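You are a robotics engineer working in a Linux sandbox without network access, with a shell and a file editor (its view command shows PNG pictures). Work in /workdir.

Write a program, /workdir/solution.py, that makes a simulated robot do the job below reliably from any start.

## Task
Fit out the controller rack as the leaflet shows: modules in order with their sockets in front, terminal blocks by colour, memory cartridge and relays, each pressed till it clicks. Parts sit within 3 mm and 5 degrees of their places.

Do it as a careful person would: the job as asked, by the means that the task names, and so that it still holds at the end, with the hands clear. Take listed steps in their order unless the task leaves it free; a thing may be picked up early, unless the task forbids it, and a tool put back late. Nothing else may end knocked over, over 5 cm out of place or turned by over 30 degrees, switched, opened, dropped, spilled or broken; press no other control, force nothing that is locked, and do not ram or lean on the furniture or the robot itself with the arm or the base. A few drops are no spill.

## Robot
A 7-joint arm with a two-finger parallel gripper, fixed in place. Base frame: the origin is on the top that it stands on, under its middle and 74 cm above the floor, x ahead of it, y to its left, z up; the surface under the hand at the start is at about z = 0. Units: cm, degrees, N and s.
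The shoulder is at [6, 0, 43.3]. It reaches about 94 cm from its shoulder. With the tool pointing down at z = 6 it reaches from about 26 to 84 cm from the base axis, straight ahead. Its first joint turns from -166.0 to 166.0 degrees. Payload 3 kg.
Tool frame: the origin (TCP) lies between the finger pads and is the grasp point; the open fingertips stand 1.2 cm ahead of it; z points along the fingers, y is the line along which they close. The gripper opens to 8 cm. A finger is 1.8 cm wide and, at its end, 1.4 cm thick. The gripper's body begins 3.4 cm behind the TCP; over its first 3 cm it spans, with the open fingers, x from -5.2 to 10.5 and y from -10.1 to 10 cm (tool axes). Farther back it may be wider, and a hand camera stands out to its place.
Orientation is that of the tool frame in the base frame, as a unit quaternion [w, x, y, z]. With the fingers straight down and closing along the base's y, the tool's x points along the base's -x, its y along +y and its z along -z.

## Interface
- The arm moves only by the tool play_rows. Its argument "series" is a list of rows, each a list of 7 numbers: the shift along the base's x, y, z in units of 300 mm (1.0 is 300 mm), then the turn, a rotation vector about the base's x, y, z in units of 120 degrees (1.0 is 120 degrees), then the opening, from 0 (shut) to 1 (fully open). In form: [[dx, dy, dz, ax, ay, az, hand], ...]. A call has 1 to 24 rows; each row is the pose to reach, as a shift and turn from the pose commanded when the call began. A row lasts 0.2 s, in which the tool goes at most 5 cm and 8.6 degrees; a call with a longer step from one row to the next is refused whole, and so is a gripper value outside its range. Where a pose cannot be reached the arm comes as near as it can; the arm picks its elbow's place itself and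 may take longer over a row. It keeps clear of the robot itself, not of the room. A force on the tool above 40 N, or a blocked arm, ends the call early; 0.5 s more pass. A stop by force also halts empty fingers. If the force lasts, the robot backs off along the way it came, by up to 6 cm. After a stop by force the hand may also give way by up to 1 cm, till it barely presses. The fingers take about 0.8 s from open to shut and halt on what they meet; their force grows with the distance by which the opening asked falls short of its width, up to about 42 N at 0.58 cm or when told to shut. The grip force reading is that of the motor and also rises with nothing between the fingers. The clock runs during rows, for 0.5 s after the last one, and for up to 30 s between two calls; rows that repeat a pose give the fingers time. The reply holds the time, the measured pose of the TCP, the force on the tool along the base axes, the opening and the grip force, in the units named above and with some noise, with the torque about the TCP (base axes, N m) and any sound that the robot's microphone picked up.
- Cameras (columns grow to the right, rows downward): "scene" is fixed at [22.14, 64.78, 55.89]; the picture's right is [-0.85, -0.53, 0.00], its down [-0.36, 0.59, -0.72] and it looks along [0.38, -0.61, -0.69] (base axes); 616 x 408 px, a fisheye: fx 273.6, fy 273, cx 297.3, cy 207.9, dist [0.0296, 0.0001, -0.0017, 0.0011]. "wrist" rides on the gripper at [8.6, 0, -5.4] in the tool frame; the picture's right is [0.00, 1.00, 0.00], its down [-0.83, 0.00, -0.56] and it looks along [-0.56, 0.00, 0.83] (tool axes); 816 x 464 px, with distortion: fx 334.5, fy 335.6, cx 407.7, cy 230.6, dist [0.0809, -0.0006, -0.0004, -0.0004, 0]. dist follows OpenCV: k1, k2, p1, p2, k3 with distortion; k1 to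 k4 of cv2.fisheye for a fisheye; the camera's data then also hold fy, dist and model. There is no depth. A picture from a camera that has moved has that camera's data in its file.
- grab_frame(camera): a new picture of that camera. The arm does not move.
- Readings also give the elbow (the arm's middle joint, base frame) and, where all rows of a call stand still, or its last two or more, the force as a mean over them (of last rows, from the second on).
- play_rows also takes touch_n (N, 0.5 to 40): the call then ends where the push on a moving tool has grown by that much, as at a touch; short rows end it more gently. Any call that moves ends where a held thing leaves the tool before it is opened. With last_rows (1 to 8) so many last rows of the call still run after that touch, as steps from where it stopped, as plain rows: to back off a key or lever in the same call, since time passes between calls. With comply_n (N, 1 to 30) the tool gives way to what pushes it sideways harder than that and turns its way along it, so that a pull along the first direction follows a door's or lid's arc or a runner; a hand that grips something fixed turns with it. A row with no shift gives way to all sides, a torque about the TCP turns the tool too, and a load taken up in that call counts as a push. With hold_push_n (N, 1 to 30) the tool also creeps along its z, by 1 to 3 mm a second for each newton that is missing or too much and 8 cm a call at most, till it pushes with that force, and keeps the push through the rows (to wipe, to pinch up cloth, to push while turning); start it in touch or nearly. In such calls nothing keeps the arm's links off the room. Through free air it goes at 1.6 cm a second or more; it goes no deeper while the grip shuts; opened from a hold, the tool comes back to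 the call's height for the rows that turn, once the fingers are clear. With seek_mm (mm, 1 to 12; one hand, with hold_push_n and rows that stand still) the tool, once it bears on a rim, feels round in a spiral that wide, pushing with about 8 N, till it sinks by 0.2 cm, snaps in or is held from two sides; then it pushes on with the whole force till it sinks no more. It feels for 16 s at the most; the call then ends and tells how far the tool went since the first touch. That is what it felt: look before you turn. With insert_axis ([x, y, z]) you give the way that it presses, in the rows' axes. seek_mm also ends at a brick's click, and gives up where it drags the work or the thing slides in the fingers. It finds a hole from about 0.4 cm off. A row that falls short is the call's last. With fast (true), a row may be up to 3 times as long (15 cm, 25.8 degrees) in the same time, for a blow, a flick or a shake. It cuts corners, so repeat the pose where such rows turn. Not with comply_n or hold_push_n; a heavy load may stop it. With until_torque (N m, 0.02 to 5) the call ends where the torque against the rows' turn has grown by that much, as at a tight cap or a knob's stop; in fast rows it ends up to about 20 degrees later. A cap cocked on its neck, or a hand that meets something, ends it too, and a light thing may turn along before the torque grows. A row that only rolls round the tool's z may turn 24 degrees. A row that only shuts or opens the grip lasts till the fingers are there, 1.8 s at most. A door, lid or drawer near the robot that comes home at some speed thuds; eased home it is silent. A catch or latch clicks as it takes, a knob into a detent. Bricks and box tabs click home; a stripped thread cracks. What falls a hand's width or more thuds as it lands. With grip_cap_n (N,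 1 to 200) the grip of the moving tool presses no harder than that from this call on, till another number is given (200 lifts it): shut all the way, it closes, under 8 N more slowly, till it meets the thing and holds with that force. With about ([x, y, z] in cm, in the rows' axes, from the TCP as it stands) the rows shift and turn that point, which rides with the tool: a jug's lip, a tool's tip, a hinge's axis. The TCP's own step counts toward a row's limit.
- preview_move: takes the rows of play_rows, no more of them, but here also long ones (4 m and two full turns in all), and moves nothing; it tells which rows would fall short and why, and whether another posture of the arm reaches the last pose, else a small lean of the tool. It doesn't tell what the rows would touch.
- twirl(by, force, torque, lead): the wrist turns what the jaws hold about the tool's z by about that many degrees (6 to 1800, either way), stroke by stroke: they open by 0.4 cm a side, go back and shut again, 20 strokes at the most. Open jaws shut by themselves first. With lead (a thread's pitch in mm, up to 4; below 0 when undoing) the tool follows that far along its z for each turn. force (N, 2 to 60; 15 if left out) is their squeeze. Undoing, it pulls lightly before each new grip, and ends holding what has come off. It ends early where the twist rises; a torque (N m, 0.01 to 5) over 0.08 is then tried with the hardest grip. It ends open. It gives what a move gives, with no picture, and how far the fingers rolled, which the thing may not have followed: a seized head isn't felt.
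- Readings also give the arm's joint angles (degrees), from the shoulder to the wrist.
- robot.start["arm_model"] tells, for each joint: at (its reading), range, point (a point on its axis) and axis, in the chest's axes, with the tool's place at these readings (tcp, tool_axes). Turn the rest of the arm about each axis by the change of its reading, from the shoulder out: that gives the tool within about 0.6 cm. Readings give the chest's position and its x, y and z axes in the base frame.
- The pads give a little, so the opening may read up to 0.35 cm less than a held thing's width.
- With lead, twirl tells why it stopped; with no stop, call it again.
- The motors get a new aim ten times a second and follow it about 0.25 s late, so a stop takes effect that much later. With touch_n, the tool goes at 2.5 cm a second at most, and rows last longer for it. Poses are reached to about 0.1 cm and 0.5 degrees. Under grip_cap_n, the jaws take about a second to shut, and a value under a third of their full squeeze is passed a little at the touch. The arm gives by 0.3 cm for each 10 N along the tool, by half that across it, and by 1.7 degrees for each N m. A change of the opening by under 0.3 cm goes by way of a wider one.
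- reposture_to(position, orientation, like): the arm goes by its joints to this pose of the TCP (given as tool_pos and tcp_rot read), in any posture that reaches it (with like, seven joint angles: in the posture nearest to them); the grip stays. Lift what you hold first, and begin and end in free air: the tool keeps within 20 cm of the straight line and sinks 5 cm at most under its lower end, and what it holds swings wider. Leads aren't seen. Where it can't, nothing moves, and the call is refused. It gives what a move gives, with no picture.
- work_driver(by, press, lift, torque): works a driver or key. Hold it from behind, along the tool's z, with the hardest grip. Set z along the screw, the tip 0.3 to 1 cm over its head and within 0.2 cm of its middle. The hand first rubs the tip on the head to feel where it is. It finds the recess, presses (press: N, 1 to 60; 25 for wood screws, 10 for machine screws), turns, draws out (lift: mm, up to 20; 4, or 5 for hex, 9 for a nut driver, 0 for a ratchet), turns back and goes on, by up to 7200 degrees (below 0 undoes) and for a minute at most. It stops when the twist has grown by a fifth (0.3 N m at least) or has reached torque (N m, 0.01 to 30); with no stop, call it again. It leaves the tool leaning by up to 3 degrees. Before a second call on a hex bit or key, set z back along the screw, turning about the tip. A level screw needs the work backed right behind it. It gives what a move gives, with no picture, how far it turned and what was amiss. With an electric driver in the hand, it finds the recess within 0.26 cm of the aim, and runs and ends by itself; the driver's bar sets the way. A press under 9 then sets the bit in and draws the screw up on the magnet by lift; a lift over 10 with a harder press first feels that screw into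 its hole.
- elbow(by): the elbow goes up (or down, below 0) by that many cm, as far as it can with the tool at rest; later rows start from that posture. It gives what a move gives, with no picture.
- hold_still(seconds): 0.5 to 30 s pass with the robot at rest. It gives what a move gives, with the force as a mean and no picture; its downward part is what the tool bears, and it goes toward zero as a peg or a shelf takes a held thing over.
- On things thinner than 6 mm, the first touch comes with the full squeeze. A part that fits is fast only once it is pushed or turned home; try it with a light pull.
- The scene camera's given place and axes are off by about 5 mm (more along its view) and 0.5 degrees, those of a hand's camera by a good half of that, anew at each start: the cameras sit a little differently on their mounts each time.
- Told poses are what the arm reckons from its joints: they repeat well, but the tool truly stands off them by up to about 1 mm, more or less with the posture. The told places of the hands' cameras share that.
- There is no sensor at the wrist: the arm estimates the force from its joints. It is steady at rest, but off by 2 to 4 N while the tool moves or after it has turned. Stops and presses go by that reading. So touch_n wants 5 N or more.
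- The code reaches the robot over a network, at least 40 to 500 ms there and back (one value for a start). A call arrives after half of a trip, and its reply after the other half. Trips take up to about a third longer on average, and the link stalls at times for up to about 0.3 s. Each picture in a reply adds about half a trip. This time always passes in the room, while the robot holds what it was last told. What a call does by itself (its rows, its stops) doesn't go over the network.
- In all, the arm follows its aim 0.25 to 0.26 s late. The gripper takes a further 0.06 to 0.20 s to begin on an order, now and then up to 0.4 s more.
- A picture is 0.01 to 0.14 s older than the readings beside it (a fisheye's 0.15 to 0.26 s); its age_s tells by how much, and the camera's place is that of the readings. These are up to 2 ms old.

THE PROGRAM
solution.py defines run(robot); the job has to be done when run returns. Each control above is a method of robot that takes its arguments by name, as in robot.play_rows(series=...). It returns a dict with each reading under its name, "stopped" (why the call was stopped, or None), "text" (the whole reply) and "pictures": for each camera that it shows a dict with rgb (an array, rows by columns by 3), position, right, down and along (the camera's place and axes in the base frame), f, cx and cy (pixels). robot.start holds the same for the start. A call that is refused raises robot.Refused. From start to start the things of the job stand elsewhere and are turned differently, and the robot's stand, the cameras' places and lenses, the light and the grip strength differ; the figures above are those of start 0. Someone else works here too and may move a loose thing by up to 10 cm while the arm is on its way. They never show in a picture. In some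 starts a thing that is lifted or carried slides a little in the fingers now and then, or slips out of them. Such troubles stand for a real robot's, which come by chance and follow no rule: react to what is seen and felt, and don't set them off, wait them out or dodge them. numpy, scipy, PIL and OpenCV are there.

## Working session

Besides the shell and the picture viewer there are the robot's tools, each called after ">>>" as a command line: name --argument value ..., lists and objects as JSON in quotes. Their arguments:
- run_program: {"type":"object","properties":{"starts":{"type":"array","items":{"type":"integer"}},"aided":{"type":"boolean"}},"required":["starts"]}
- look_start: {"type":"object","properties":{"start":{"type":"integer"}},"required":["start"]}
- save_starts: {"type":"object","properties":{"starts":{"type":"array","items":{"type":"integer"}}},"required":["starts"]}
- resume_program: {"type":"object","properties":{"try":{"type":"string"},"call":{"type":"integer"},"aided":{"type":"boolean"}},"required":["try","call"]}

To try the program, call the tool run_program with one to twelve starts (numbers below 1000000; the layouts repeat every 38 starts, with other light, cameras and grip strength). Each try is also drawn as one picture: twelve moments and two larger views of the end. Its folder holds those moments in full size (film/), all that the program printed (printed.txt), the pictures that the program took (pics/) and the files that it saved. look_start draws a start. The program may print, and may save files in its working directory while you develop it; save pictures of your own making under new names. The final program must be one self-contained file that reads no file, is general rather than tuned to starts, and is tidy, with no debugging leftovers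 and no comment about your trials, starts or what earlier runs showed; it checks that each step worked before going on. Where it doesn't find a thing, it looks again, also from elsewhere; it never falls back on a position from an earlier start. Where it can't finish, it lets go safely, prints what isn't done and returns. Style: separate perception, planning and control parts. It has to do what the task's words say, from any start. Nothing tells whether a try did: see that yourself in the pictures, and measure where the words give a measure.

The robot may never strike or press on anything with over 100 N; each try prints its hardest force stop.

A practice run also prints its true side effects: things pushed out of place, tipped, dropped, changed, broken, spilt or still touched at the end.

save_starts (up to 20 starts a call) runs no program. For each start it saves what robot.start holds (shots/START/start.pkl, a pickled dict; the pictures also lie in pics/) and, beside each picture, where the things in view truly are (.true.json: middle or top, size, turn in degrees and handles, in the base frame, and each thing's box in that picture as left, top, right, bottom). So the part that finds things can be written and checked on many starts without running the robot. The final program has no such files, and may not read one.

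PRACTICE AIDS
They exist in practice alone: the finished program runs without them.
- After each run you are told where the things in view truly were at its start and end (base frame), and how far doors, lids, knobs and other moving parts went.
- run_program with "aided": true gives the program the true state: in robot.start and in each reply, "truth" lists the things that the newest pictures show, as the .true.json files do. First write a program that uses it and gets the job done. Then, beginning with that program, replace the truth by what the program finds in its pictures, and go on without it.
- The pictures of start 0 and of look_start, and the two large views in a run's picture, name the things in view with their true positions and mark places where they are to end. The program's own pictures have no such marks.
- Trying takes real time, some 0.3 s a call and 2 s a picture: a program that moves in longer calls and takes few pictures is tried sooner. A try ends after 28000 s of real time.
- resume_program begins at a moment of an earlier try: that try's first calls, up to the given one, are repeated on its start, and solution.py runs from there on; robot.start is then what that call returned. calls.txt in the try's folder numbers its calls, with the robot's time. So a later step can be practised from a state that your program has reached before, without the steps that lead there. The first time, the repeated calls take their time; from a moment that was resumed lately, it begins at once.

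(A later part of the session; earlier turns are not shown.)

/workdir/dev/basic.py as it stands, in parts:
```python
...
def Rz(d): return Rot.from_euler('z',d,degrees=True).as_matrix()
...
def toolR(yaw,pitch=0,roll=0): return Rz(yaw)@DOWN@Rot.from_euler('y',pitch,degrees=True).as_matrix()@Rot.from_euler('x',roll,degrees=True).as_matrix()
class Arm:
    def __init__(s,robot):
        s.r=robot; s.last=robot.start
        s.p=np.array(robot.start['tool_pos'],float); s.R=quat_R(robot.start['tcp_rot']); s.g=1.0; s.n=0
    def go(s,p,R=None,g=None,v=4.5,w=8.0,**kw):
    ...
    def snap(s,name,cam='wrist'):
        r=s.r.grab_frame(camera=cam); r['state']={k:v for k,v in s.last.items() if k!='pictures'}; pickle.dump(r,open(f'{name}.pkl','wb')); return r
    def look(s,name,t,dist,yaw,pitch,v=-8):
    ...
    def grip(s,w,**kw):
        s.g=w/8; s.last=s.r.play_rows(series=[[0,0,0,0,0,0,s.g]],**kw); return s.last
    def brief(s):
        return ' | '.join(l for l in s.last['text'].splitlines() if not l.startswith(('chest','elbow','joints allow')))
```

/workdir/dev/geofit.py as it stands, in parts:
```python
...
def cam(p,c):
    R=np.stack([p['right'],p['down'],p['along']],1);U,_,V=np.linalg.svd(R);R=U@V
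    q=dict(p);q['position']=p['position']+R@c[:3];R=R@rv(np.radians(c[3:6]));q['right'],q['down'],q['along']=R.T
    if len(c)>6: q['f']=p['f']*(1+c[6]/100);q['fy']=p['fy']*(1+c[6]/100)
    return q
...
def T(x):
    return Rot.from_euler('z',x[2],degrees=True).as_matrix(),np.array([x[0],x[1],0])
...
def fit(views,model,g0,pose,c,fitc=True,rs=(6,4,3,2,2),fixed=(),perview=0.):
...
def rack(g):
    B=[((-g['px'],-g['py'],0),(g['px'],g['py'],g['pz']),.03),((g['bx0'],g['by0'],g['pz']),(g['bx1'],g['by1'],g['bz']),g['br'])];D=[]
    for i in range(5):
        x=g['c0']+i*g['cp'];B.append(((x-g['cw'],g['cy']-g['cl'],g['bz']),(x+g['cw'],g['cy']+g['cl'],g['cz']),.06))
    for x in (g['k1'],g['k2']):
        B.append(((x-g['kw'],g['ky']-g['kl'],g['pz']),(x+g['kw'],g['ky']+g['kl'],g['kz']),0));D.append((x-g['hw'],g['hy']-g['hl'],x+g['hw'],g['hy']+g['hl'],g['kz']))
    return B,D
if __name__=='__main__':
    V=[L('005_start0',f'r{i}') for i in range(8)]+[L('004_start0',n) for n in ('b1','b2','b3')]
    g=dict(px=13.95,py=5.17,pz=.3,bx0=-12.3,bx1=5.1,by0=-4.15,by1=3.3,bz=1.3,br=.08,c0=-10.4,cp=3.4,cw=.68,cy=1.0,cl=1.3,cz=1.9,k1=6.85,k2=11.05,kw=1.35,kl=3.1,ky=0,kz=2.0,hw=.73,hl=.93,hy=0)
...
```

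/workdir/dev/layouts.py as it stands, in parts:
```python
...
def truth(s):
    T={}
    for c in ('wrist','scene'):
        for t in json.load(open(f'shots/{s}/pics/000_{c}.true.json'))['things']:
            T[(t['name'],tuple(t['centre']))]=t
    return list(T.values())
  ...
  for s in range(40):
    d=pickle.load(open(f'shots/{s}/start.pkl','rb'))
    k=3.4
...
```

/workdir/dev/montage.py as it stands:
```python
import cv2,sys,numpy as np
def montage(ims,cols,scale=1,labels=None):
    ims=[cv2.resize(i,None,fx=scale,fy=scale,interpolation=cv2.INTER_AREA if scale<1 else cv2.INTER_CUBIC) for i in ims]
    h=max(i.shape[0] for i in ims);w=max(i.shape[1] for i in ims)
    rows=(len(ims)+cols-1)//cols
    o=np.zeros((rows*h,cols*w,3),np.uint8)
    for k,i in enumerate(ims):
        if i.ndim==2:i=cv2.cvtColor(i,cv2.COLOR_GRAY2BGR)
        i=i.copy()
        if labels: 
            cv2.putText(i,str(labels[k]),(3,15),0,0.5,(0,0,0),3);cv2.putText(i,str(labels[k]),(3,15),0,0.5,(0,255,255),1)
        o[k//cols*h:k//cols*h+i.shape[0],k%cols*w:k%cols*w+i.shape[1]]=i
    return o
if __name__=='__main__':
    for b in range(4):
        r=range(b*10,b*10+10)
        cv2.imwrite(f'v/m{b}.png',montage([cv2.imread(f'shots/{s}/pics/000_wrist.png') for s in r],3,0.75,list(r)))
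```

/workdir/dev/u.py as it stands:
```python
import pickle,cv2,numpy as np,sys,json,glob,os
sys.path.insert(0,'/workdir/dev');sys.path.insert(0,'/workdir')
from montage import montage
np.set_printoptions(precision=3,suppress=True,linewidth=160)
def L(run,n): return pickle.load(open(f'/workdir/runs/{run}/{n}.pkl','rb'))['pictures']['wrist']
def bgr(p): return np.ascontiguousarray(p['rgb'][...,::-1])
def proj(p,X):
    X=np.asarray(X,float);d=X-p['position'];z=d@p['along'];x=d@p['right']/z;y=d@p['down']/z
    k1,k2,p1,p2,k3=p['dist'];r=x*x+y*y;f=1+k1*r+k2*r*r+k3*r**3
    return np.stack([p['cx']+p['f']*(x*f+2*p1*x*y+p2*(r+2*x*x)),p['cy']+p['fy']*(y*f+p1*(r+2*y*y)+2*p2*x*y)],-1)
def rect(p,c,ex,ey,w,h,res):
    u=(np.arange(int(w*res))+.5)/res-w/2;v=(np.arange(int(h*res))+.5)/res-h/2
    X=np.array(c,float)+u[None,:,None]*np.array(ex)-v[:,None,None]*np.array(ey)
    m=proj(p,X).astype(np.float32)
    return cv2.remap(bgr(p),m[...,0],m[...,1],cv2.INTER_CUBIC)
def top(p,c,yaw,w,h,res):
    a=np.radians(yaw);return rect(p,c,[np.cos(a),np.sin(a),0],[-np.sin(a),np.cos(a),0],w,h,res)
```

View /workdir/v/a.png

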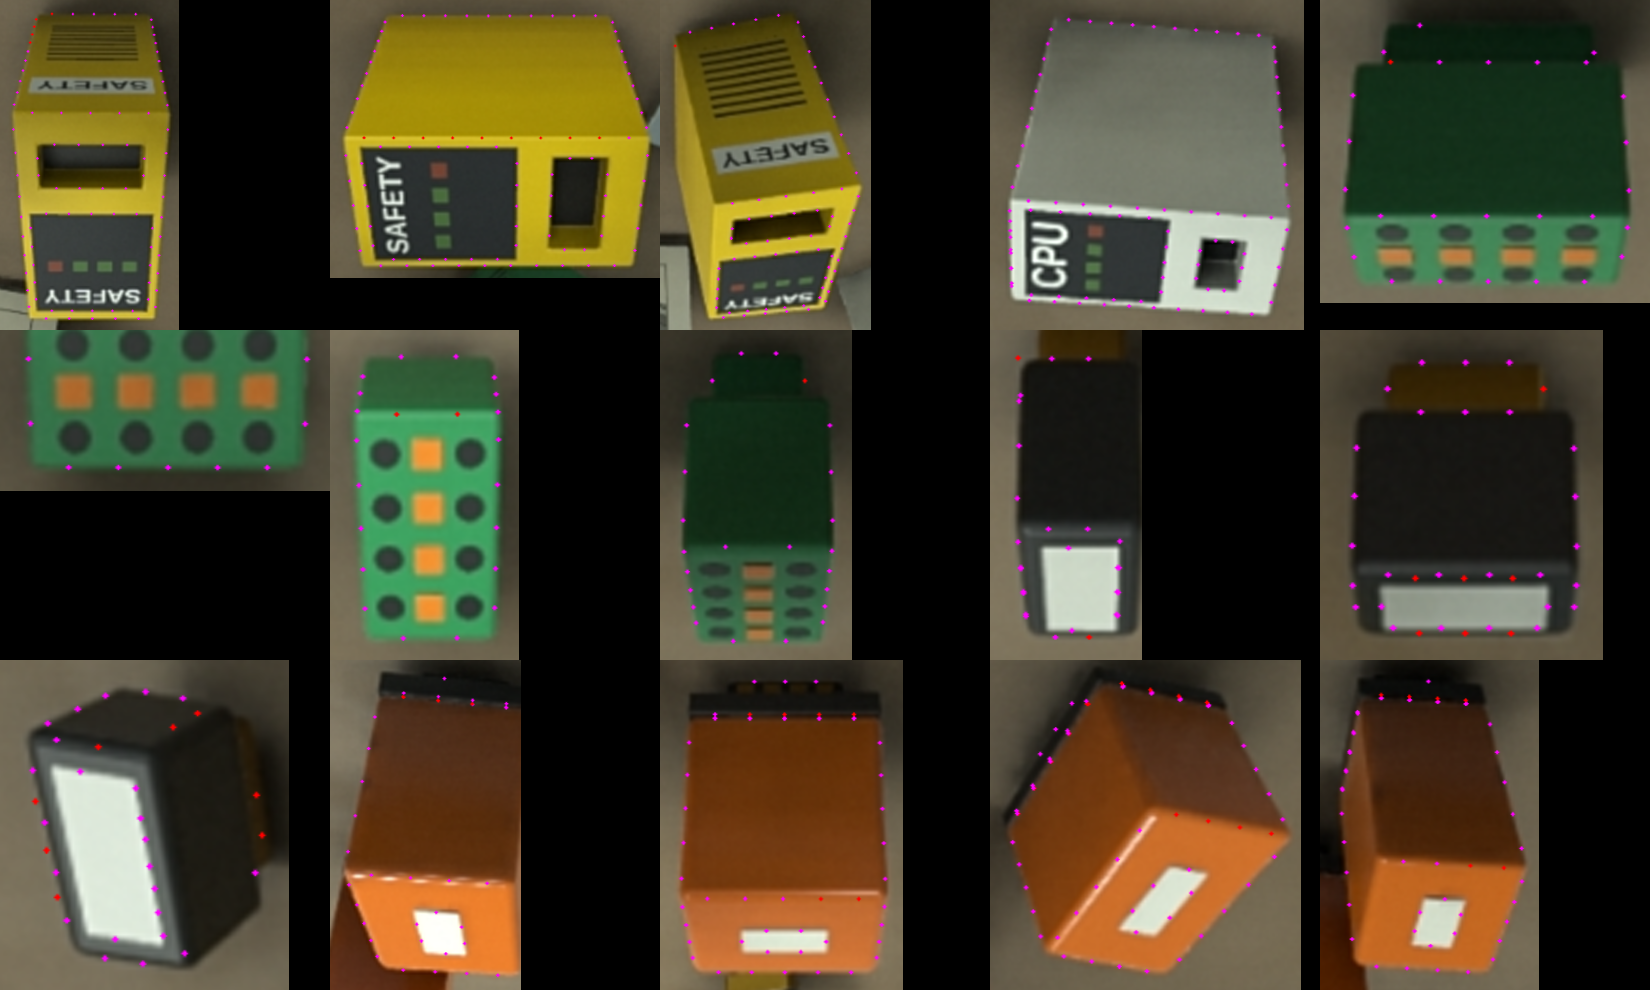

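```bash
cd /workdir; cat > dev/g2.py <<'E'
from geofit import *
import geofit,u
def L(r,n):
    p=u.L(r,n);p['position']=p['position']+[.12,-.03,0];return p
for s in range(0,6):
    d=pickle.load(open(f'shots/{s}/start.pkl','rb'));p=d['pictures']['wrist'];A=np.array(d['arm_model']['tool_axes']);print((A@p['along']).round(4).tolist(),(A@p['right']).round(4).tolist(),p['position']-d['tool_pos']-A.T@[8.6,0,-5.4])
V=[L('005_start0',f'r{i}') for i in range(8)]+[L('004_start0',n) for n in ('b1','b2','b3')]
g=dict(px=14,py=5.2,pz=.4,bx0=-12.4,bx1=5.2,by0=-4.2,by1=3.4,bz=1.4,br=.15,c0=-10.4,cp=3.4,cw=.7,cy=.9,cl=1.3,cz=2.1,k1=7,k2=11.2,kw=1.4,kl=3.2,ky=0,kz=2.0,hw=.75,hl=.95,hy=0)
def rack2(g):
    B,D=rack(g);return B[1:],D+[(-g['px'],-g['py'],g['px'],g['py'],g['pz'])]
c=np.array([0.12,0.32,-0.14,-0.15,0.2,-0.1]);pose=[24.05,50.0,-89.95]
pose,c,ims=fit(V,rack2,g,pose,c[:6],rs=(3,2,2),perview=.03,fixed=('cp',))
def module(g):
    return [((-g['w'],-g['l'],0),(g['w'],g['l'],g['h']),g['r'])],[(-g['lw'],g['l0'],g['lw'],g['l1'],g['h']),(-g['sw'],g['sy']-g['sl'],g['sw'],g['sy']+g['sl'],g['h'])]
def small(g):
    return [((-g['w'],-g['l'],g['z']),(g['w'],g['l'],g['h']),g['r']),((-g['pw'],-g['pl'],0),(g['pw'],g['pl'],g['z']+.1),.04)],([(-g['lw'],-g['ll'],g['lw'],g['ll'],g['h']+.02)] if 'lw' in g else [])
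def relay(g):
    B,D=small(g);B[0]=((-g['w'],-g['l'],g['z2']),)+B[0][1:];return B+[((-g['w'],-g['l'],g['z']),(g['w'],g['l'],g['z2']),.02)],D
R='006_start0';I=[]
kw=dict(fitc=False,perview=.03,rs=(3,2,1.5,1.5))
I+=fit([L('004_start0',n) for n in ('c1','c2','a5')],module,dict(w=1.6,l=2.9,h=6.2,r=.05,lw=1.4,l0=-.4,l1=2.6,sw=1.14,sy=-1.6,sl=.54),[33.6,63.7,-68],c,**kw)[2]
I+=fit([L('004_start0',n) for n in ('c4','a1','a5')],module,dict(w=1.6,l=2.9,h=6.2,r=.05,lw=1.4,l0=-.4,l1=2.6,sw=.84,sy=-1.6,sl=.48),[41.8,75.9,-125.6],c,**kw)[2][:1]
I+=fit([L(R,n) for n in ('g0','g1','g2','g3')],small,dict(w=1.35,l=.75,h=2.5,z=.6,r=.08,pw=1.1,pl=.5),[9.65,40.35,-75.7],c,**kw)[2]
I+=fit([L(R,n) for n in ('m0','m1')]+[L('004_start0','c1')],small,dict(w=1.1,l=.6,h=2.7,z=.7,r=.15,pw=.8,pl=.45,lw=.8,ll=.38),[33.1,54.8,14.2],c,**kw)[2]
I+=fit([L(R,n) for n in ('k0','k1')]+[L('004_start0','a4'),L('004_start0','b3')],relay,dict(w=1.1,l=1.4,h=4.1,z=.6,z2=1.,r=.15,pw=.7,pl=.9,lw=.3,ll=.6),[31.6,45.95,-94.8],c,**kw)[2]
cv2.imwrite('v/a.png',montage([cv2.resize(i,None,fx=250/max(i.shape),fy=250/max(i.shape)) for i in I[3:]],6,1))
# pedestal and table
def grid(im,c,w,h,res):
    for k in range(-100,130,10):
        x=int((c[1]+w/2-k)*res);y=int((c[0]+h/2-k)*res)
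        cv2.line(im,(x,0),(x,9999),(0,255,255),1);cv2.line(im,(0,y),(9999,y),(0,255,255),1);cv2.putText(im,str(k),(x,12),0,.4,(0,0,255));cv2.putText(im,str(k),(0,y),0,.4,(0,0,255))
    return im
S=lambda s:pickle.load(open(f'shots/{s}/start.pkl','rb'))['pictures']['wrist']
cv2.imwrite('v/b.png',montage([grid(top(p,[5,5,10],-90,50,50,9),[5,5],50,50,9) for p in (L(R,'p0'),L(R,'p1'),S(8),S(0))]+[grid(top(p,[45,45,0],-90,150,150,3),[45,45],150,150,3) for p in (S(0),S(14),S(13),S(36))],4))
E
time python3 dev/g2.py
```

```text
[-0.5616, 0.0005, 0.8274] [0.0003, 1.0, -0.0003] [-0.124  0.055 -0.03 ]
[-0.5634, -0.0011, 0.8262] [-0.0018, 1.0, 0.0002] [ 0.059 -0.035  0.008]
[-0.5632, -0.0006, 0.8263] [-0.0011, 1.0, -0.0] [-0.112 -0.03   0.01 ]
[-0.5634, -0.0005, 0.8262] [-0.0005, 1.0, 0.0003] [ 0.037 -0.066 -0.005]
[-0.5615, -0.0003, 0.8276] [-0.0004, 1.0, 0.0001] [ 0.072 -0.032  0.023]
[-0.5618, 0.0006, 0.8273] [0.0001, 1.0, -0.0005] [ 0.062 -0.002  0.013]
n 4008 med 0.11671280896346789 pose [ 24.05   50.009 -89.961] cam [ 0.131  0.275 -0.159 -0.175  0.202 -0.09 ]
{'px': 13.95, 'py': 5.157, 'pz': 0.341, 'bx0': -12.397, 'bx1': 5.201, 'by0': -4.201, 'by1': 3.399, 'bz': 1.399, 'br': 0.195, 'c0': -10.396, 'cp': 3.4, 'cw': 0.703, 'cy': 0.905, 'cl': 1.3, 'cz': 2.052, 'k1': 7.004, 'k2': 11.202, 'kw': 1.382, 'kl': 3.177, 'ky': -0.002, 'kz': 1.935, 'hw': 0.741, 'hl': 0.947, 'hy': 0.001}
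[[-0.015  0.003  0.003 -0.016 -0.01  -0.033  0.016  0.006  0.     0.015  0.025]
 [ 0.018  0.008 -0.018  0.005 -0.008  0.019 -0.002  0.006 -0.022  0.002 -0.009]
 [ 0.001  0.019 -0.005  0.008 -0.011 -0.002 -0.006 -0.037 -0.002  0.021  0.006]]
n 273 med 0.10576584881037789 pose [ 33.632  63.699 -67.995] cam [ 0.131  0.275 -0.159 -0.175  0.202 -0.09 ]
{'w': 1.591, 'l': 2.888, 'h': 6.176, 'r': 0.047, 'lw': 1.39, 'l0': -0.385, 'l1': 2.595, 'sw': 1.133, 'sy': -1.609, 'sl': 0.54}
[[ 0.016 -0.016  0.   ]
 [-0.002  0.009 -0.007]
 [ 0.017  0.004 -0.011]]
n 233 med 0.0765528530213886 pose [  41.848   75.98  -125.745] cam [ 0.131  0.275 -0.159 -0.175  0.202 -0.09 ]
{'w': 1.651, 'l': 2.913, 'h': 6.138, 'r': 0.115, 'lw': 1.377, 'l0': -0.399, 'l1': 2.589, 'sw': 0.806, 'sy': -1.608, 'sl': 0.478}
[[ 0.019 -0.005 -0.009]
 [-0.003  0.008 -0.005]
 [-0.005  0.008 -0.024]]
n 108 med 0.09278559051621751 pose [  9.681  40.351 -75.759] cam [ 0.131  0.275 -0.159 -0.175  0.202 -0.09 ]
{'w': 1.36, 'l': 0.741, 'h': 2.481, 'z': 0.593, 'r': 0.194, 'pw': 1.091, 'pl': 0.493}
[[-0.025 -0.015  0.014  0.031]
 [-0.054 -0.006  0.012  0.097]
 [ 0.008  0.009 -0.021 -0.016]]
n 124 med 0.07704481279162306 pose [33.048 54.872 14.108] cam [ 0.131  0.275 -0.159 -0.175  0.202 -0.09 ]
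{'w': 1.09, 'l': 0.591, 'h': 2.683, 'z': 0.696, 'r': 0.159, 'pw': 0.754, 'pl': 0.434, 'lw': 0.809, 'll': 0.361}
[[ 0.005  0.01  -0.046]
 [ 0.     0.012 -0.012]
 [ 0.042  0.044 -0.011]]
n 235 med 0.13085389102395206 pose [ 31.646  45.907 -94.83 ] cam [ 0.131  0.275 -0.159 -0.175  0.202 -0.09 ]
{'w': 1.094, 'l': 1.392, 'h': 4.089, 'z': 0.574, 'z2': 0.948, 'r': 0.155, 'pw': 0.763, 'pl': 0.846, 'lw': 0.308, 'll': 0.611}
[[-0.012  0.032  0.008 -0.016]
 [-0.035 -0.122  0.015  0.011]
 [-0.001  0.062 -0.013 -0.003]]
real	0m11.131s
user	0m12.743s
sys	0m0.372s
```

View /workdir/v/b.png

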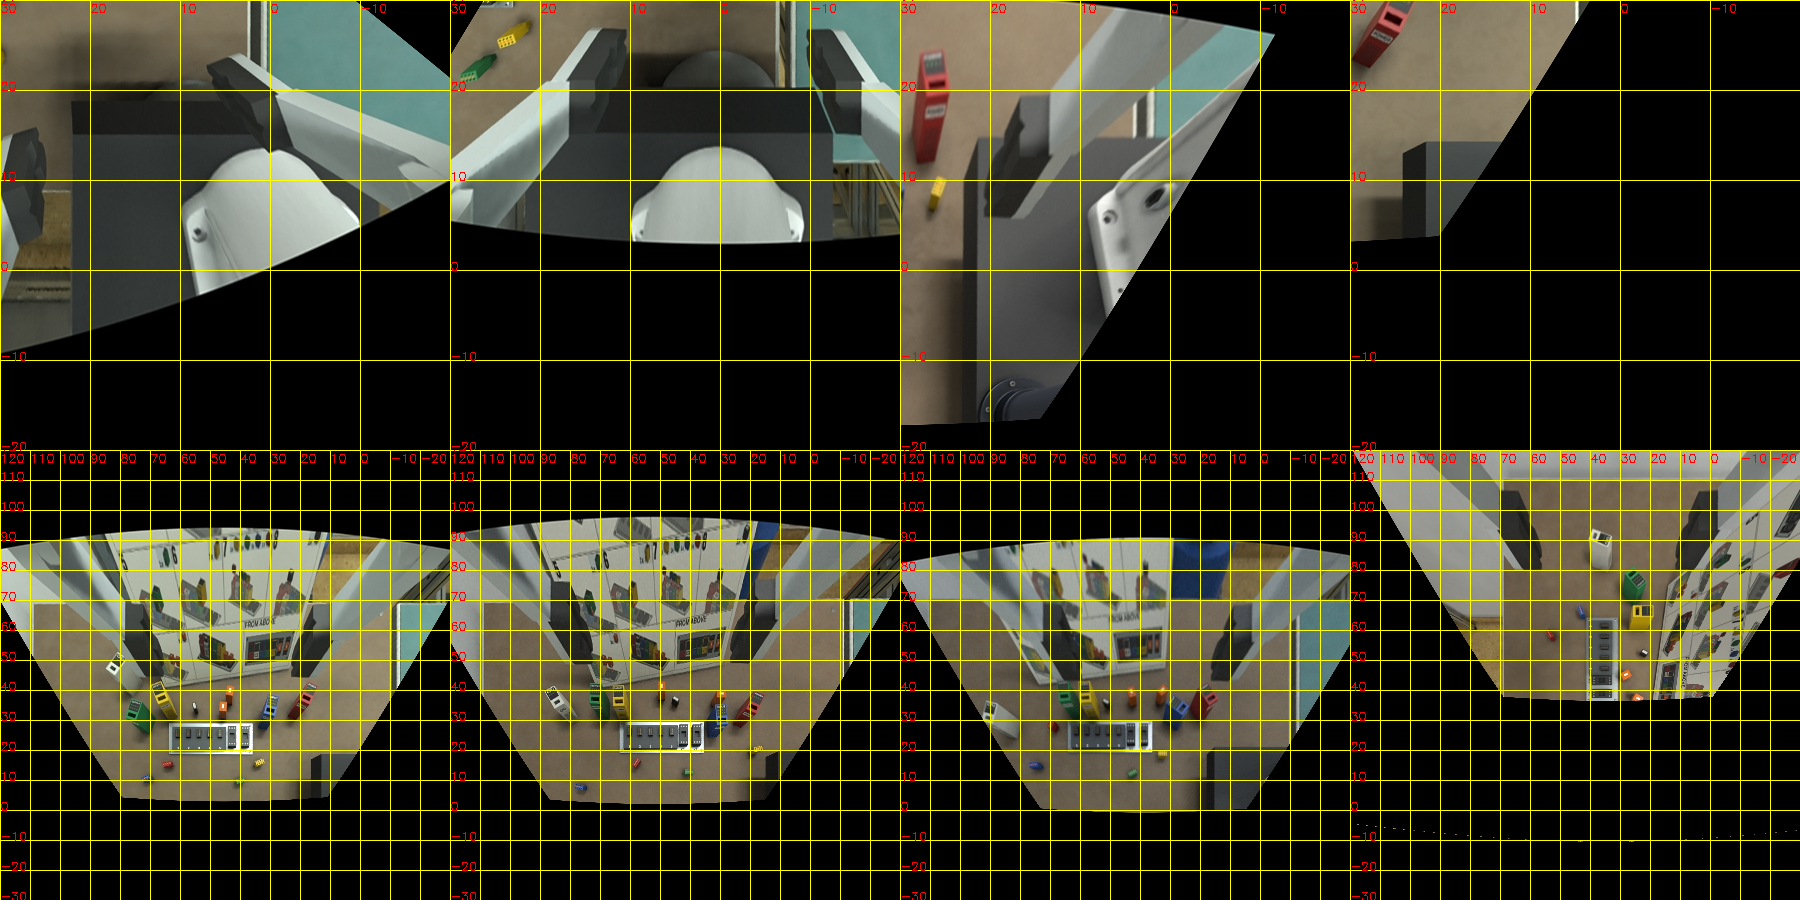

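```bash
cd /workdir; python3 - <<'E'
import sys;sys.path.insert(0,'dev')
from u import *
from layouts import truth
for s in range(40):
    for t in truth(s):
        x,y,_=t['centre'];d=np.hypot(max(x-15,0),max(y-21.8,-12.5-y,0))
        if d<9 and t['name']!='leaflet': print(s,t['name'],x,y,t['yaw'],'d %.1f r %.1f'%(d,np.hypot(x-6,y)))
E
cat dev/basic.py > solution.py; cat >> solution.py <<'E'
def run(robot):
    import time
    a=Arm(robot)
    RK=Rz(-89.96);O=np.array([24.05,50.01,0])
    def rp(p,R,like):
        q=Rot.from_matrix(R).as_quat();t=time.time()
        a.last=robot.reposture_to(position=[float(x) for x in p],orientation=[float(q[3]),*map(float,q[:3])],like=like);a.p=np.array(p,float);a.R=R;print('RP',like,round(time.time()-t,1),a.brief())
    rp([33.7,21.7,12],toolR(64),[38,30,0,155,0,0,-26])
    def put(name,c,yaw,zg,slot,tyaw,err,open_,depth):
        a.go([c[0],c[1],13],toolR(yaw),g=open_/8);a.go([c[0],c[1],zg+4]);a.go([c[0],c[1],zg],v=1);print(name,a.brief())
        a.grip(0);print(a.brief())
        T=O+RK@(np.array(slot)+[err[0],err[1],zg])
        a.go([c[0],c[1],16]);print(a.brief())
        a.go([T[0],T[1],16],toolR(tyaw));a.go(T+[0,0,depth+1.5],v=2);a.go(a.p);a.snap(name+'_pre');print(a.brief())
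        a.go(T+[0,0,depth+.2],v=.5)
        for dz in (depth-.15,depth-.4,0,-.2,-.4,-.6,-.8):
            a.go(T+[0,0,dz],v=.1);print(dz,RK.T@(a.last['tool_pos']-T),a.brief().split('| contact')[1].replace('joint angles',''))
            if 'click' in a.last['text']: break
        a.go(T,v=.5);a.snap(name+'_in');a.grip(open_);a.go(T+[0,0,4],v=1);a.snap(name+'_post')
        a.go([T[0],T[1],16])
    np.set_printoptions(precision=2,suppress=True)
    put('power',[33.7,21.7],64,5.0,[-10.4,0,1.4],90,[0,0],8,.7)
    put('input',[30.3,32.1],76,5.0,[-3.6,0,1.4],90,[.12,0],8,.7)
    put('red',[14.9,63.6],103,2.0,[-10.4,-1.6,7.0],90,[0,0],4,.6)
    put('relay',[31.64,45.91],85,3.6,[11.2,0,1.4],90,[0,0.1],4.5,.6)
E
```

```text
1 power supply module 22.7 15.4 -123.0 d 7.7 r 22.7
1 green terminal block 15.2 24.6 -92.0 d 2.8 r 26.3
2 power supply module 13.0 29.8 -173.0 d 8.0 r 30.6
4 power supply module 12.4 -20.7 -96.0 d 8.2 r 21.7
4 yellow terminal block 22.0 -6.2 -168.0 d 7.0 r 17.2
5 power supply module 23.2 15.4 -83.0 d 8.2 r 23.1
5 input module 23.0 21.9 -113.0 d 8.0 r 27.7
5 yellow terminal block 17.9 8.5 -109.0 d 2.9 r 14.6
8 yellow terminal block 19.7 23.3 -21.0 d 4.9 r 27.0
10 green terminal block 11.4 30.6 -7.0 d 8.8 r 31.1
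10 yellow terminal block 20.7 21.2 -117.0 d 5.7 r 25.8
12 yellow terminal block 16.9 22.9 -120.0 d 2.2 r 25.4
14 yellow terminal block 19.0 19.9 -77.0 d 4.0 r 23.8
15 input module 20.2 25.9 -175.0 d 6.6 r 29.5
16 yellow terminal block 14.6 30.0 54.0 d 8.2 r 31.2
18 yellow terminal block 15.5 17.3 -130.0 d 0.5 r 19.7
19 yellow terminal block 9.6 22.2 -78.0 d 0.4 r 22.5
20 yellow terminal block 18.7 17.3 -149.0 d 3.7 r 21.5
21 yellow terminal block 17.4 23.8 -90.0 d 3.1 r 26.4
23 green terminal block 21.8 -5.3 157.0 d 6.8 r 16.7
27 yellow terminal block 12.0 27.9 -116.0 d 6.1 r 28.5
32 green terminal block 11.0 30.6 -93.0 d 8.8 r 31.0
35 yellow terminal block 2.9 26.9 -114.0 d 5.1 r 27.1
39 power supply module 22.7 15.4 -123.0 d 7.7 r 22.7
39 green terminal block 15.2 24.6 -92.0 d 2.8 r 26.3
39 yellow terminal block 10.4 23.6 -88.0 d 1.8 r 24.0
```

>>> run_program --starts '[0]' --aided true

```text
start 0: the program ran to its end; ended at 144 s after 93 calls; force stops 2, the hardest at 46 N; side effects: none; picture: runs/007_start0/film.png
truly, at the start (base frame, cm): power supply module middle [33.7, 21.7, 3.1], turned -116.0 degrees; processor module middle [41.8, 75.9, 3.1], turned -126.0 degrees; input module middle [30.3, 32.1, 3.1], turned -104.0 degrees; output module middle [28.8, 71.0, 3.1], turned -108.0 degrees; safety module middle [33.6, 63.7, 3.1], turned -68.0 degrees; red terminal block middle [14.9, 63.6, 1.3], turned -77.0 degrees; blue terminal block middle [10.3, 70.3, 1.3], turned -64.0 degrees; green terminal block middle [9.7, 40.3, 1.3], turned -76.0 degrees; yellow terminal block middle [15.5, 34.2, 1.3], turned -70.0 degrees; memory cartridge middle [33.1, 54.8, 1.4], turned 14.0 degrees; relay middle [31.6, 45.9, 2.1], turned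 -95.0 degrees; relay middle [36.4, 43.8, 2.1], turned -101.0 degrees
truly, at the end (base frame, cm): power supply module middle [24.0, 60.4, 4.5], turned -90.0 degrees; processor module middle [41.8, 75.9, 3.1], turned -126.0 degrees; input module middle [24.0, 53.6, 4.5], turned -90.0 degrees; output module middle [28.8, 71.0, 3.1], turned -108.0 degrees; safety module middle [33.6, 63.7, 3.1], turned -68.0 degrees; red terminal block middle [22.4, 60.4, 8.2], turned -90.0 degrees; blue terminal block middle [10.3, 70.3, 1.3], turned -64.0 degrees; green terminal block middle [9.7, 40.3, 1.3], turned -76.0 degrees; yellow terminal block middle [15.5, 34.2, 1.3], turned -70.0 degrees; memory cartridge middle [33.1, 54.8, 1.4], turned 14.0 degrees; relay middle [24.0, 38.8, 3.5], turned -90.0 degrees; relay middle [35.8, 43.1, 1.4], turned -117.0 degrees; leaflet middle [53.8, 46.0, 13.3], turned -81.0 degrees
, 143.6, -5.3, 2.3, -20.7]
-0.2 [-0.41  0.03  1.21] _force: [-5.5, 0.5, 31.6] | wrist_torque: [-0.4, 0.04, 0.17] | opening: 2.7 | grasp_force: 42.2 | : [63.6, 34.0, 0.4, 143.5, -5.3, 2.3, -20.8]
STOP [24.16 38.81  4.6 ] time_s: 131.4 | tool_pos: [24.16, 39.33, 6.17] | tcp_rot: [-0.002, 0.708, -0.706, -0.002] | contact_force: [-6.1, 1.1, 36.5] | wrist_torque: [-0.25, 0.31, 0.13] | opening: 2.72 | grasp_force: 41.7 | joint angles: [63.5, 34.2, 0.6, 143.4, -5.3, 2.2, -20.8]
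-0.4 [-0.52  0.    1.17] _force: [-6.1, 1.1, 36.5] | wrist_torque: [-0.25, 0.31, 0.13] | opening: 2.72 | grasp_force: 41.7 | : [63.5, 34.2, 0.6, 143.4, -5.3, 2.2, -20.8]
STOP [24.16 38.81  4.4 ] time_s: 132.4 | tool_pos: [24.06, 39.41, 5.69] | tcp_rot: [-0.006, 0.708, -0.706, -0.006] | contact_force: [-2.0, -1.5, -0.6] | wrist_torque: [0.08, -0.11, 0.16] | opening: 2.7 | grasp_force: 42.2 | joint angles: [63.2, 35.1, 0.8, 143.2, -5.3, 0.8, -20.9] | heard: snap | stops so far: 1, the hardest at 40 N | stopped in row 1: the force on the tool passed its limit at 40 N (the readings are from after the stop); the commanded pose is now the measured one
-0.6 [-0.6  -0.1   0.69] _force: [-2.0, -1.5, -0.6] | wrist_torque: [0.08, -0.11, 0.16] | opening: 2.7 | grasp_force: 42.2 | : [63.2, 35.1, 0.8, 143.2, -5.3, 0.8, -20.9] | heard: snap | stops so far: 1, the hardest at 40 N | stopped in row 1: the force on the tool passed its limit at 40 N (the readings are from after the stop); the commanded pose is now the measured one
STOP [24.16 38.81  4.2 ] time_s: 136.8 | tool_pos: [24.06, 39.37, 5.67] | tcp_rot: [-0.011, 0.709, -0.705, -0.01] | contact_force: [-9.1, 0.1, 36.2] | wrist_torque: [-0.12, 0.22, 0.11] | opening: 2.7 | grasp_force: 41.7 | joint angles: [62.9, 35.3, 1.0, 143.6, -5.6, -0.4, -21.0] | stops so far: 1, the hardest at 40 N
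-0.8 [-0.56 -0.1   0.67] _force: [-9.1, 0.1, 36.2] | wrist_torque: [-0.12, 0.22, 0.11] | opening: 2.7 | grasp_force: 41.7 | : [62.9, 35.3, 1.0, 143.6, -5.6, -0.4, -21.0] | stops so far: 1, the hardest at 40 N
STOP [24.16 38.81  5.  ] time_s: 138.1 | tool_pos: [24.03, 39.34, 5.66] | tcp_rot: [-0.011, 0.709, -0.705, -0.01] | contact_force: [-2.2, -1.5, 0.8] | wrist_torque: [-0.22, 0.12, 0.23] | opening: 2.7 | grasp_force: 42.1 | joint angles: [62.8, 35.2, 1.1, 143.7, -5.6, -0.5, -21.0] | stops so far: 2, the hardest at 46 N | stopped in row 2: the force on the tool passed its limit at 46 N (the readings are from after the stop); the commanded pose is now the measured one
```

```bash
cd /workdir; sed -e 's/wrist_torque/tq/; s/grasp_force/gf/; s/contact_force/F/; s/| : \[[^]]*\]//; s/tcp_rot: \[[^]]*\] | //' runs/007_start0/printed.txt | cut -c1-230 | head -52; python3 - <<'E'
import sys;sys.path.insert(0,'dev')
from u import *
R='007_start0'
cv2.imwrite('v/a.png',montage([bgr(L(R,n+'_'+k))[::-1,::-1][:400,108:708] for n in ('input','red','relay') for k in ('pre','in','post')],3,1))
E
```

```text
RP [38, 30, 0, 155, 0, 0, -26] 1.8 time_s: 3.8 | tool_pos: [33.63, 21.67, 11.96] | F: [-0.4, -1.1, -1.1] | tq: [-0.03, 0.06, 0.2] | opening: 7.99 | gf: 0.1 | joint angles: [40.5, 17.6, -0.5, 161.3, 7.8, 1.1, -31.6]
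power time_s: 7.9 | tool_pos: [33.65, 21.7, 5.0] | F: [0.0, -0.6, -1.1] | tq: [0.08, 0.15, 0.24] | opening: 7.99 | gf: 0.0 | joint angles: [37.7, 33.9, 2.1, 155.4, 7.3, -9.3, -31.6]
time_s: 10.0 | tool_pos: [33.66, 21.7, 4.99] | F: [1.3, 0.4, -0.6] | mean force: [1.08, 0.3, -0.63] | tq: [-0.05, 0.2, 0.41] | opening: 5.78 | gf: 42.0 | joint angles: [37.6, 33.9, 2.1, 155.4, 7.2, -9.3, -31.6]
time_s: 11.5 | tool_pos: [33.68, 21.65, 16.04] | F: [-1.0, -0.5, -2.6] | tq: [0.07, 0.19, 0.15] | opening: 5.78 | gf: 42.2 | joint angles: [44.1, 7.9, -4.9, 163.6, 4.6, 8.6, -29.0]
time_s: 17.3 | tool_pos: [24.05, 60.43, 8.62] | F: [0.3, -0.2, -3.6] | mean force: [0.08, -0.15, -3.36] | tq: [0.18, 0.21, 0.22] | opening: 5.78 | gf: 42.6 | joint angles: [71.1, 46.6, 2.2, 104.7, -3.3, 28.8, -14.4]
0.5499999999999999 [-0.02  0.01  0.65] _force: [-1.2, 0.0, -1.7] | tq: [0.08, 0.12, 0.21] | opening: 5.78 | gf: 41.4 
0.29999999999999993 [-0.04 -0.01  0.5 ] _force: [-1.3, -1.9, 2.7] | tq: [-0.17, 0.16, 0.18] | opening: 5.78 | gf: 41.9 
0 [-0.07 -0.    0.46] _force: [-1.7, -4.4, 8.0] | tq: [-0.25, 0.17, 0.11] | opening: 5.78 | gf: 42.0 
-0.2 [-0.07 -0.    0.34] _force: [-2.8, -6.3, 10.4] | tq: [-0.27, 0.28, 0.14] | opening: 5.78 | gf: 42.0 
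-0.4 [-0.09 -0.    0.29] _force: [-3.4, -7.4, 12.9] | tq: [-0.31, 0.28, 0.11] | opening: 5.78 | gf: 41.9 
-0.6 [-0.05 -0.01  0.02] _force: [-0.6, -5.0, 11.3] | tq: [-0.34, 0.27, 0.08] | opening: 5.78 | gf: 42.5  | heard: snap
-0.8 [-0.05 -0.01  0.01] _force: [-4.0, -8.0, 17.2] | tq: [-0.4, 0.12, 0.11] | opening: 5.78 | gf: 42.2 
input time_s: 42.9 | tool_pos: [30.32, 32.07, 4.99] | F: [-0.3, 0.9, -0.9] | tq: [-0.15, 0.11, 0.17] | opening: 7.97 | gf: 0.1 | joint angles: [53.1, 35.1, -0.4, 147.5, -0.7, -2.7, -22.5]
time_s: 44.9 | tool_pos: [30.31, 32.07, 5.0] | F: [-1.0, 0.8, -1.4] | mean force: [-0.97, 0.78, -1.52] | tq: [-0.11, 0.04, 0.12] | opening: 5.78 | gf: 41.6 | joint angles: [53.2, 35.1, -0.4, 147.5, -0.6, -2.8, -22.4]
time_s: 46.6 | tool_pos: [30.28, 32.01, 16.04] | F: [-0.6, 0.2, -4.4] | tq: [-0.28, -0.05, 0.05] | opening: 5.78 | gf: 42.5 | joint angles: [55.3, 12.5, -2.1, 154.7, 2.0, 12.9, -24.5]
time_s: 51.7 | tool_pos: [24.04, 53.49, 8.58] | F: [0.6, -0.3, -2.9] | mean force: [0.74, -0.27, -2.62] | tq: [-0.08, 0.29, 0.23] | opening: 5.78 | gf: 42.1 | joint angles: [68.9, 39.6, 2.1, 119.9, -4.3, 20.5, -15.4]
0.5499999999999999 [-0.05 -0.02  0.65] _force: [-1.7, 1.1, 1.3] | tq: [0.06, 0.15, 0.02] | opening: 5.78 | gf: 42.0 
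0.29999999999999993 [-0.07 -0.02  0.49] _force: [-0.8, -0.6, 2.4] | tq: [-0.12, 0.18, 0.23] | opening: 5.78 | gf: 41.9 
0 [-0.07 -0.01  0.43] _force: [-3.1, -0.6, 5.8] | tq: [0.05, 0.27, 0.34] | opening: 5.78 | gf: 41.7 
-0.2 [-0.06  0.01  0.3 ] _force: [-3.4, -0.2, 10.0] | tq: [-0.18, 0.4, 0.24] | opening: 5.78 | gf: 42.0 
-0.4 [-0.06  0.03  0.26] _force: [-1.2, -1.6, 12.9] | tq: [-0.14, 0.32, 0.25] | opening: 5.78 | gf: 42.2 
-0.6 [-0.08  0.01 -0.02] _force: [-4.7, -2.5, 13.8] | tq: [0.08, 0.2, 0.1] | opening: 5.78 | gf: 42.0  | heard: snap
-0.8 [-0.08  0.   -0.03] _force: [-5.3, -5.3, 18.6] | tq: [-0.08, 0.03, 0.11] | opening: 5.78 | gf: 42.6 
red time_s: 77.9 | tool_pos: [14.94, 63.6, 2.01] | F: [-0.4, 0.5, -1.7] | tq: [-0.21, 0.17, 0.21] | opening: 3.98 | gf: 0.1 | joint angles: [77.0, 57.4, 4.8, 96.3, -8.9, 26.7, -15.4]
time_s: 79.6 | tool_pos: [14.94, 63.58, 2.0] | F: [0.0, 0.3, -2.6] | mean force: [-0.24, 0.02, -2.54] | tq: [-0.06, 0.12, 0.24] | opening: 1.42 | gf: 42.0 | joint angles: [77.0, 57.4, 4.8, 96.4, -8.9, 26.7, -15.4]
time_s: 81.4 | tool_pos: [14.94, 63.57, 16.05] | F: [-0.4, -0.3, -3.2] | tq: [-0.12, 0.01, 0.14] | opening: 1.42 | gf: 41.9 | joint angles: [74.6, 38.8, 7.7, 105.2, -8.1, 36.6, -15.8]
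time_s: 86.9 | tool_pos: [22.48, 60.41, 11.08] | F: [-1.4, -0.5, -1.8] | mean force: [-1.47, -0.18, -1.75] | tq: [-0.04, 0.03, 0.16] | opening: 1.42 | gf: 42.2 | joint angles: [71.3, 42.8, 3.4, 107.2, -4.7, 30.2, -12.4]
0.44999999999999996 [-0.    0.03  0.49] _force: [-0.4, -0.8, -1.1] | tq: [-0.09, 0.11, 0.26] | opening: 1.42 | gf: 41.9 
0.19999999999999996 [-0.    0.02  0.21] _force: [-0.5, -0.1, -1.2] | tq: [0.03, 0.26, 0.16] | opening: 1.42 | gf: 42.0 
0 [-0.01 -0.    0.07] _force: [-0.9, 0.3, -1.1] | tq: [-0.22, 0.03, 0.2] | opening: 1.42 | gf: 42.1 
-0.2 [ 0.01 -0.   -0.08] _force: [-1.8, -2.2, 1.7] | tq: [-0.06, 0.1, 0.23] | opening: 1.42 | gf: 41.8  | heard: snap
-0.4 [-0.   -0.   -0.08] _force: [-2.0, -3.3, 6.1] | tq: [-0.21, 0.14, 0.24] | opening: 1.42 | gf: 42.3 
-0.6 [-0.01 -0.   -0.08] _force: [-2.5, -6.4, 10.7] | tq: [-0.15, 0.21, 0.2] | opening: 1.42 | gf: 42.5 
-0.8 [-0.02 -0.   -0.08] _force: [-2.4, -8.3, 14.9] | tq: [-0.17, 0.35, 0.24] | opening: 1.42 | gf: 42.3 
STOP [31.64 45.91  3.6 ] time_s: 113.2 | tool_pos: [31.78, 46.72, 5.1] | F: [-2.7, 6.5, 26.2] | tq: [-0.16, -0.81, 0.53] | opening: 4.48 | gf: 0.0 | joint angles: [61.7, 42.3, -0.8, 124.8, -4.3, 11.2, -19.9]
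relay time_s: 113.2 | tool_pos: [31.78, 46.72, 5.1] | F: [-2.7, 6.5, 26.2] | tq: [-0.16, -0.81, 0.53] | opening: 4.48 | gf: 0.0 | joint angles: [61.7, 42.3, -0.8, 124.8, -4.3, 11.2, -19.9]
time_s: 115.0 | tool_pos: [31.76, 46.2, 4.35] | F: [-2.3, 2.7, 15.1] | mean force: [-3.06, 3.32, 16.48] | tq: [-0.4, 0.11, 0.25] | opening: 2.72 | gf: 42.0 | joint angles: [59.3, 43.2, 1.0, 124.4, -3.9, 12.0, -21.3]
STOP [31.64 45.91 16.  ] time_s: 116.6 | tool_pos: [31.51, 45.06, 14.44] | F: [-0.6, 1.2, -3.8] | tq: [-0.22, 0.11, 0.26] | opening: 2.72 | gf: 42.1 | joint angles: [57.1, 26.4, 2.9, 132.5, -3.7, 21.3, -22.0]
time_s: 116.6 | tool_pos: [31.51, 45.06, 14.44] | F: [-0.6, 1.2, -3.8] | tq: [-0.22, 0.11, 0.26] | opening: 2.72 | gf: 42.1 | joint angles: [57.1, 26.4, 2.9, 132.5, -3.7, 21.3, -22.0]
time_s: 121.3 | tool_pos: [24.21, 38.85, 7.21] | F: [-0.4, -0.1, -0.5] | mean force: [-0.47, 0.01, -0.36] | tq: [0.07, -0.11, 0.31] | opening: 2.72 | gf: 42.0 | joint angles: [62.9, 31.9, 0.9, 144.9, -5.1, 3.1, -21.1]
0.44999999999999996 [-0.19  0.07  1.31] _force: [-3.2, -1.0, 20.1] | tq: [-0.45, -0.03, 0.15] | opening: 2.72 | gf: 42.0 
0.19999999999999996 [-0.26  0.07  1.27] _force: [-1.8, -1.8, 23.9] | tq: [-0.51, 0.04, 0.24] | opening: 2.72 | gf: 42.2 
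0 [-0.37  0.07  1.23] _force: [-3.2, -1.4, 28.3] | tq: [-0.41, 0.07, 0.15] | opening: 2.7 | gf: 42.2 
-0.2 [-0.41  0.03  1.21] _force: [-5.5, 0.5, 31.6] | tq: [-0.4, 0.04, 0.17] | opening: 2.7 | gf: 42.2 
STOP [24.16 38.81  4.6 ] time_s: 131.4 | tool_pos: [24.16, 39.33, 6.17] | F: [-6.1, 1.1, 36.5] | tq: [-0.25, 0.31, 0.13] | opening: 2.72 | gf: 41.7 | joint angles: [63.5, 34.2, 0.6, 143.4, -5.3, 2.2, -20.8]
-0.4 [-0.52  0.    1.17] _force: [-6.1, 1.1, 36.5] | tq: [-0.25, 0.31, 0.13] | opening: 2.72 | gf: 41.7 
STOP [24.16 38.81  4.4 ] time_s: 132.4 | tool_pos: [24.06, 39.41, 5.69] | F: [-2.0, -1.5, -0.6] | tq: [0.08, -0.11, 0.16] | opening: 2.7 | gf: 42.2 | joint angles: [63.2, 35.1, 0.8, 143.2, -5.3, 0.8, -20.9] | heard: snap | stops s
-0.6 [-0.6  -0.1   0.69] _force: [-2.0, -1.5, -0.6] | tq: [0.08, -0.11, 0.16] | opening: 2.7 | gf: 42.2  | heard: snap | stops so far: 1, the hardest at 40 N | stopped in row 1: the force on the tool passed its limit at 40 N (the 
STOP [24.16 38.81  4.2 ] time_s: 136.8 | tool_pos: [24.06, 39.37, 5.67] | F: [-9.1, 0.1, 36.2] | tq: [-0.12, 0.22, 0.11] | opening: 2.7 | gf: 41.7 | joint angles: [62.9, 35.3, 1.0, 143.6, -5.6, -0.4, -21.0] | stops so far: 1, the 
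-0.8 [-0.56 -0.1   0.67] _force: [-9.1, 0.1, 36.2] | tq: [-0.12, 0.22, 0.11] | opening: 2.7 | gf: 41.7  | stops so far: 1, the hardest at 40 N
STOP [24.16 38.81  5.  ] time_s: 138.1 | tool_pos: [24.03, 39.34, 5.66] | F: [-2.2, -1.5, 0.8] | tq: [-0.22, 0.12, 0.23] | opening: 2.7 | gf: 42.1 | joint angles: [62.8, 35.2, 1.1, 143.7, -5.6, -0.5, -21.0] | stops so far: 2, the 
```

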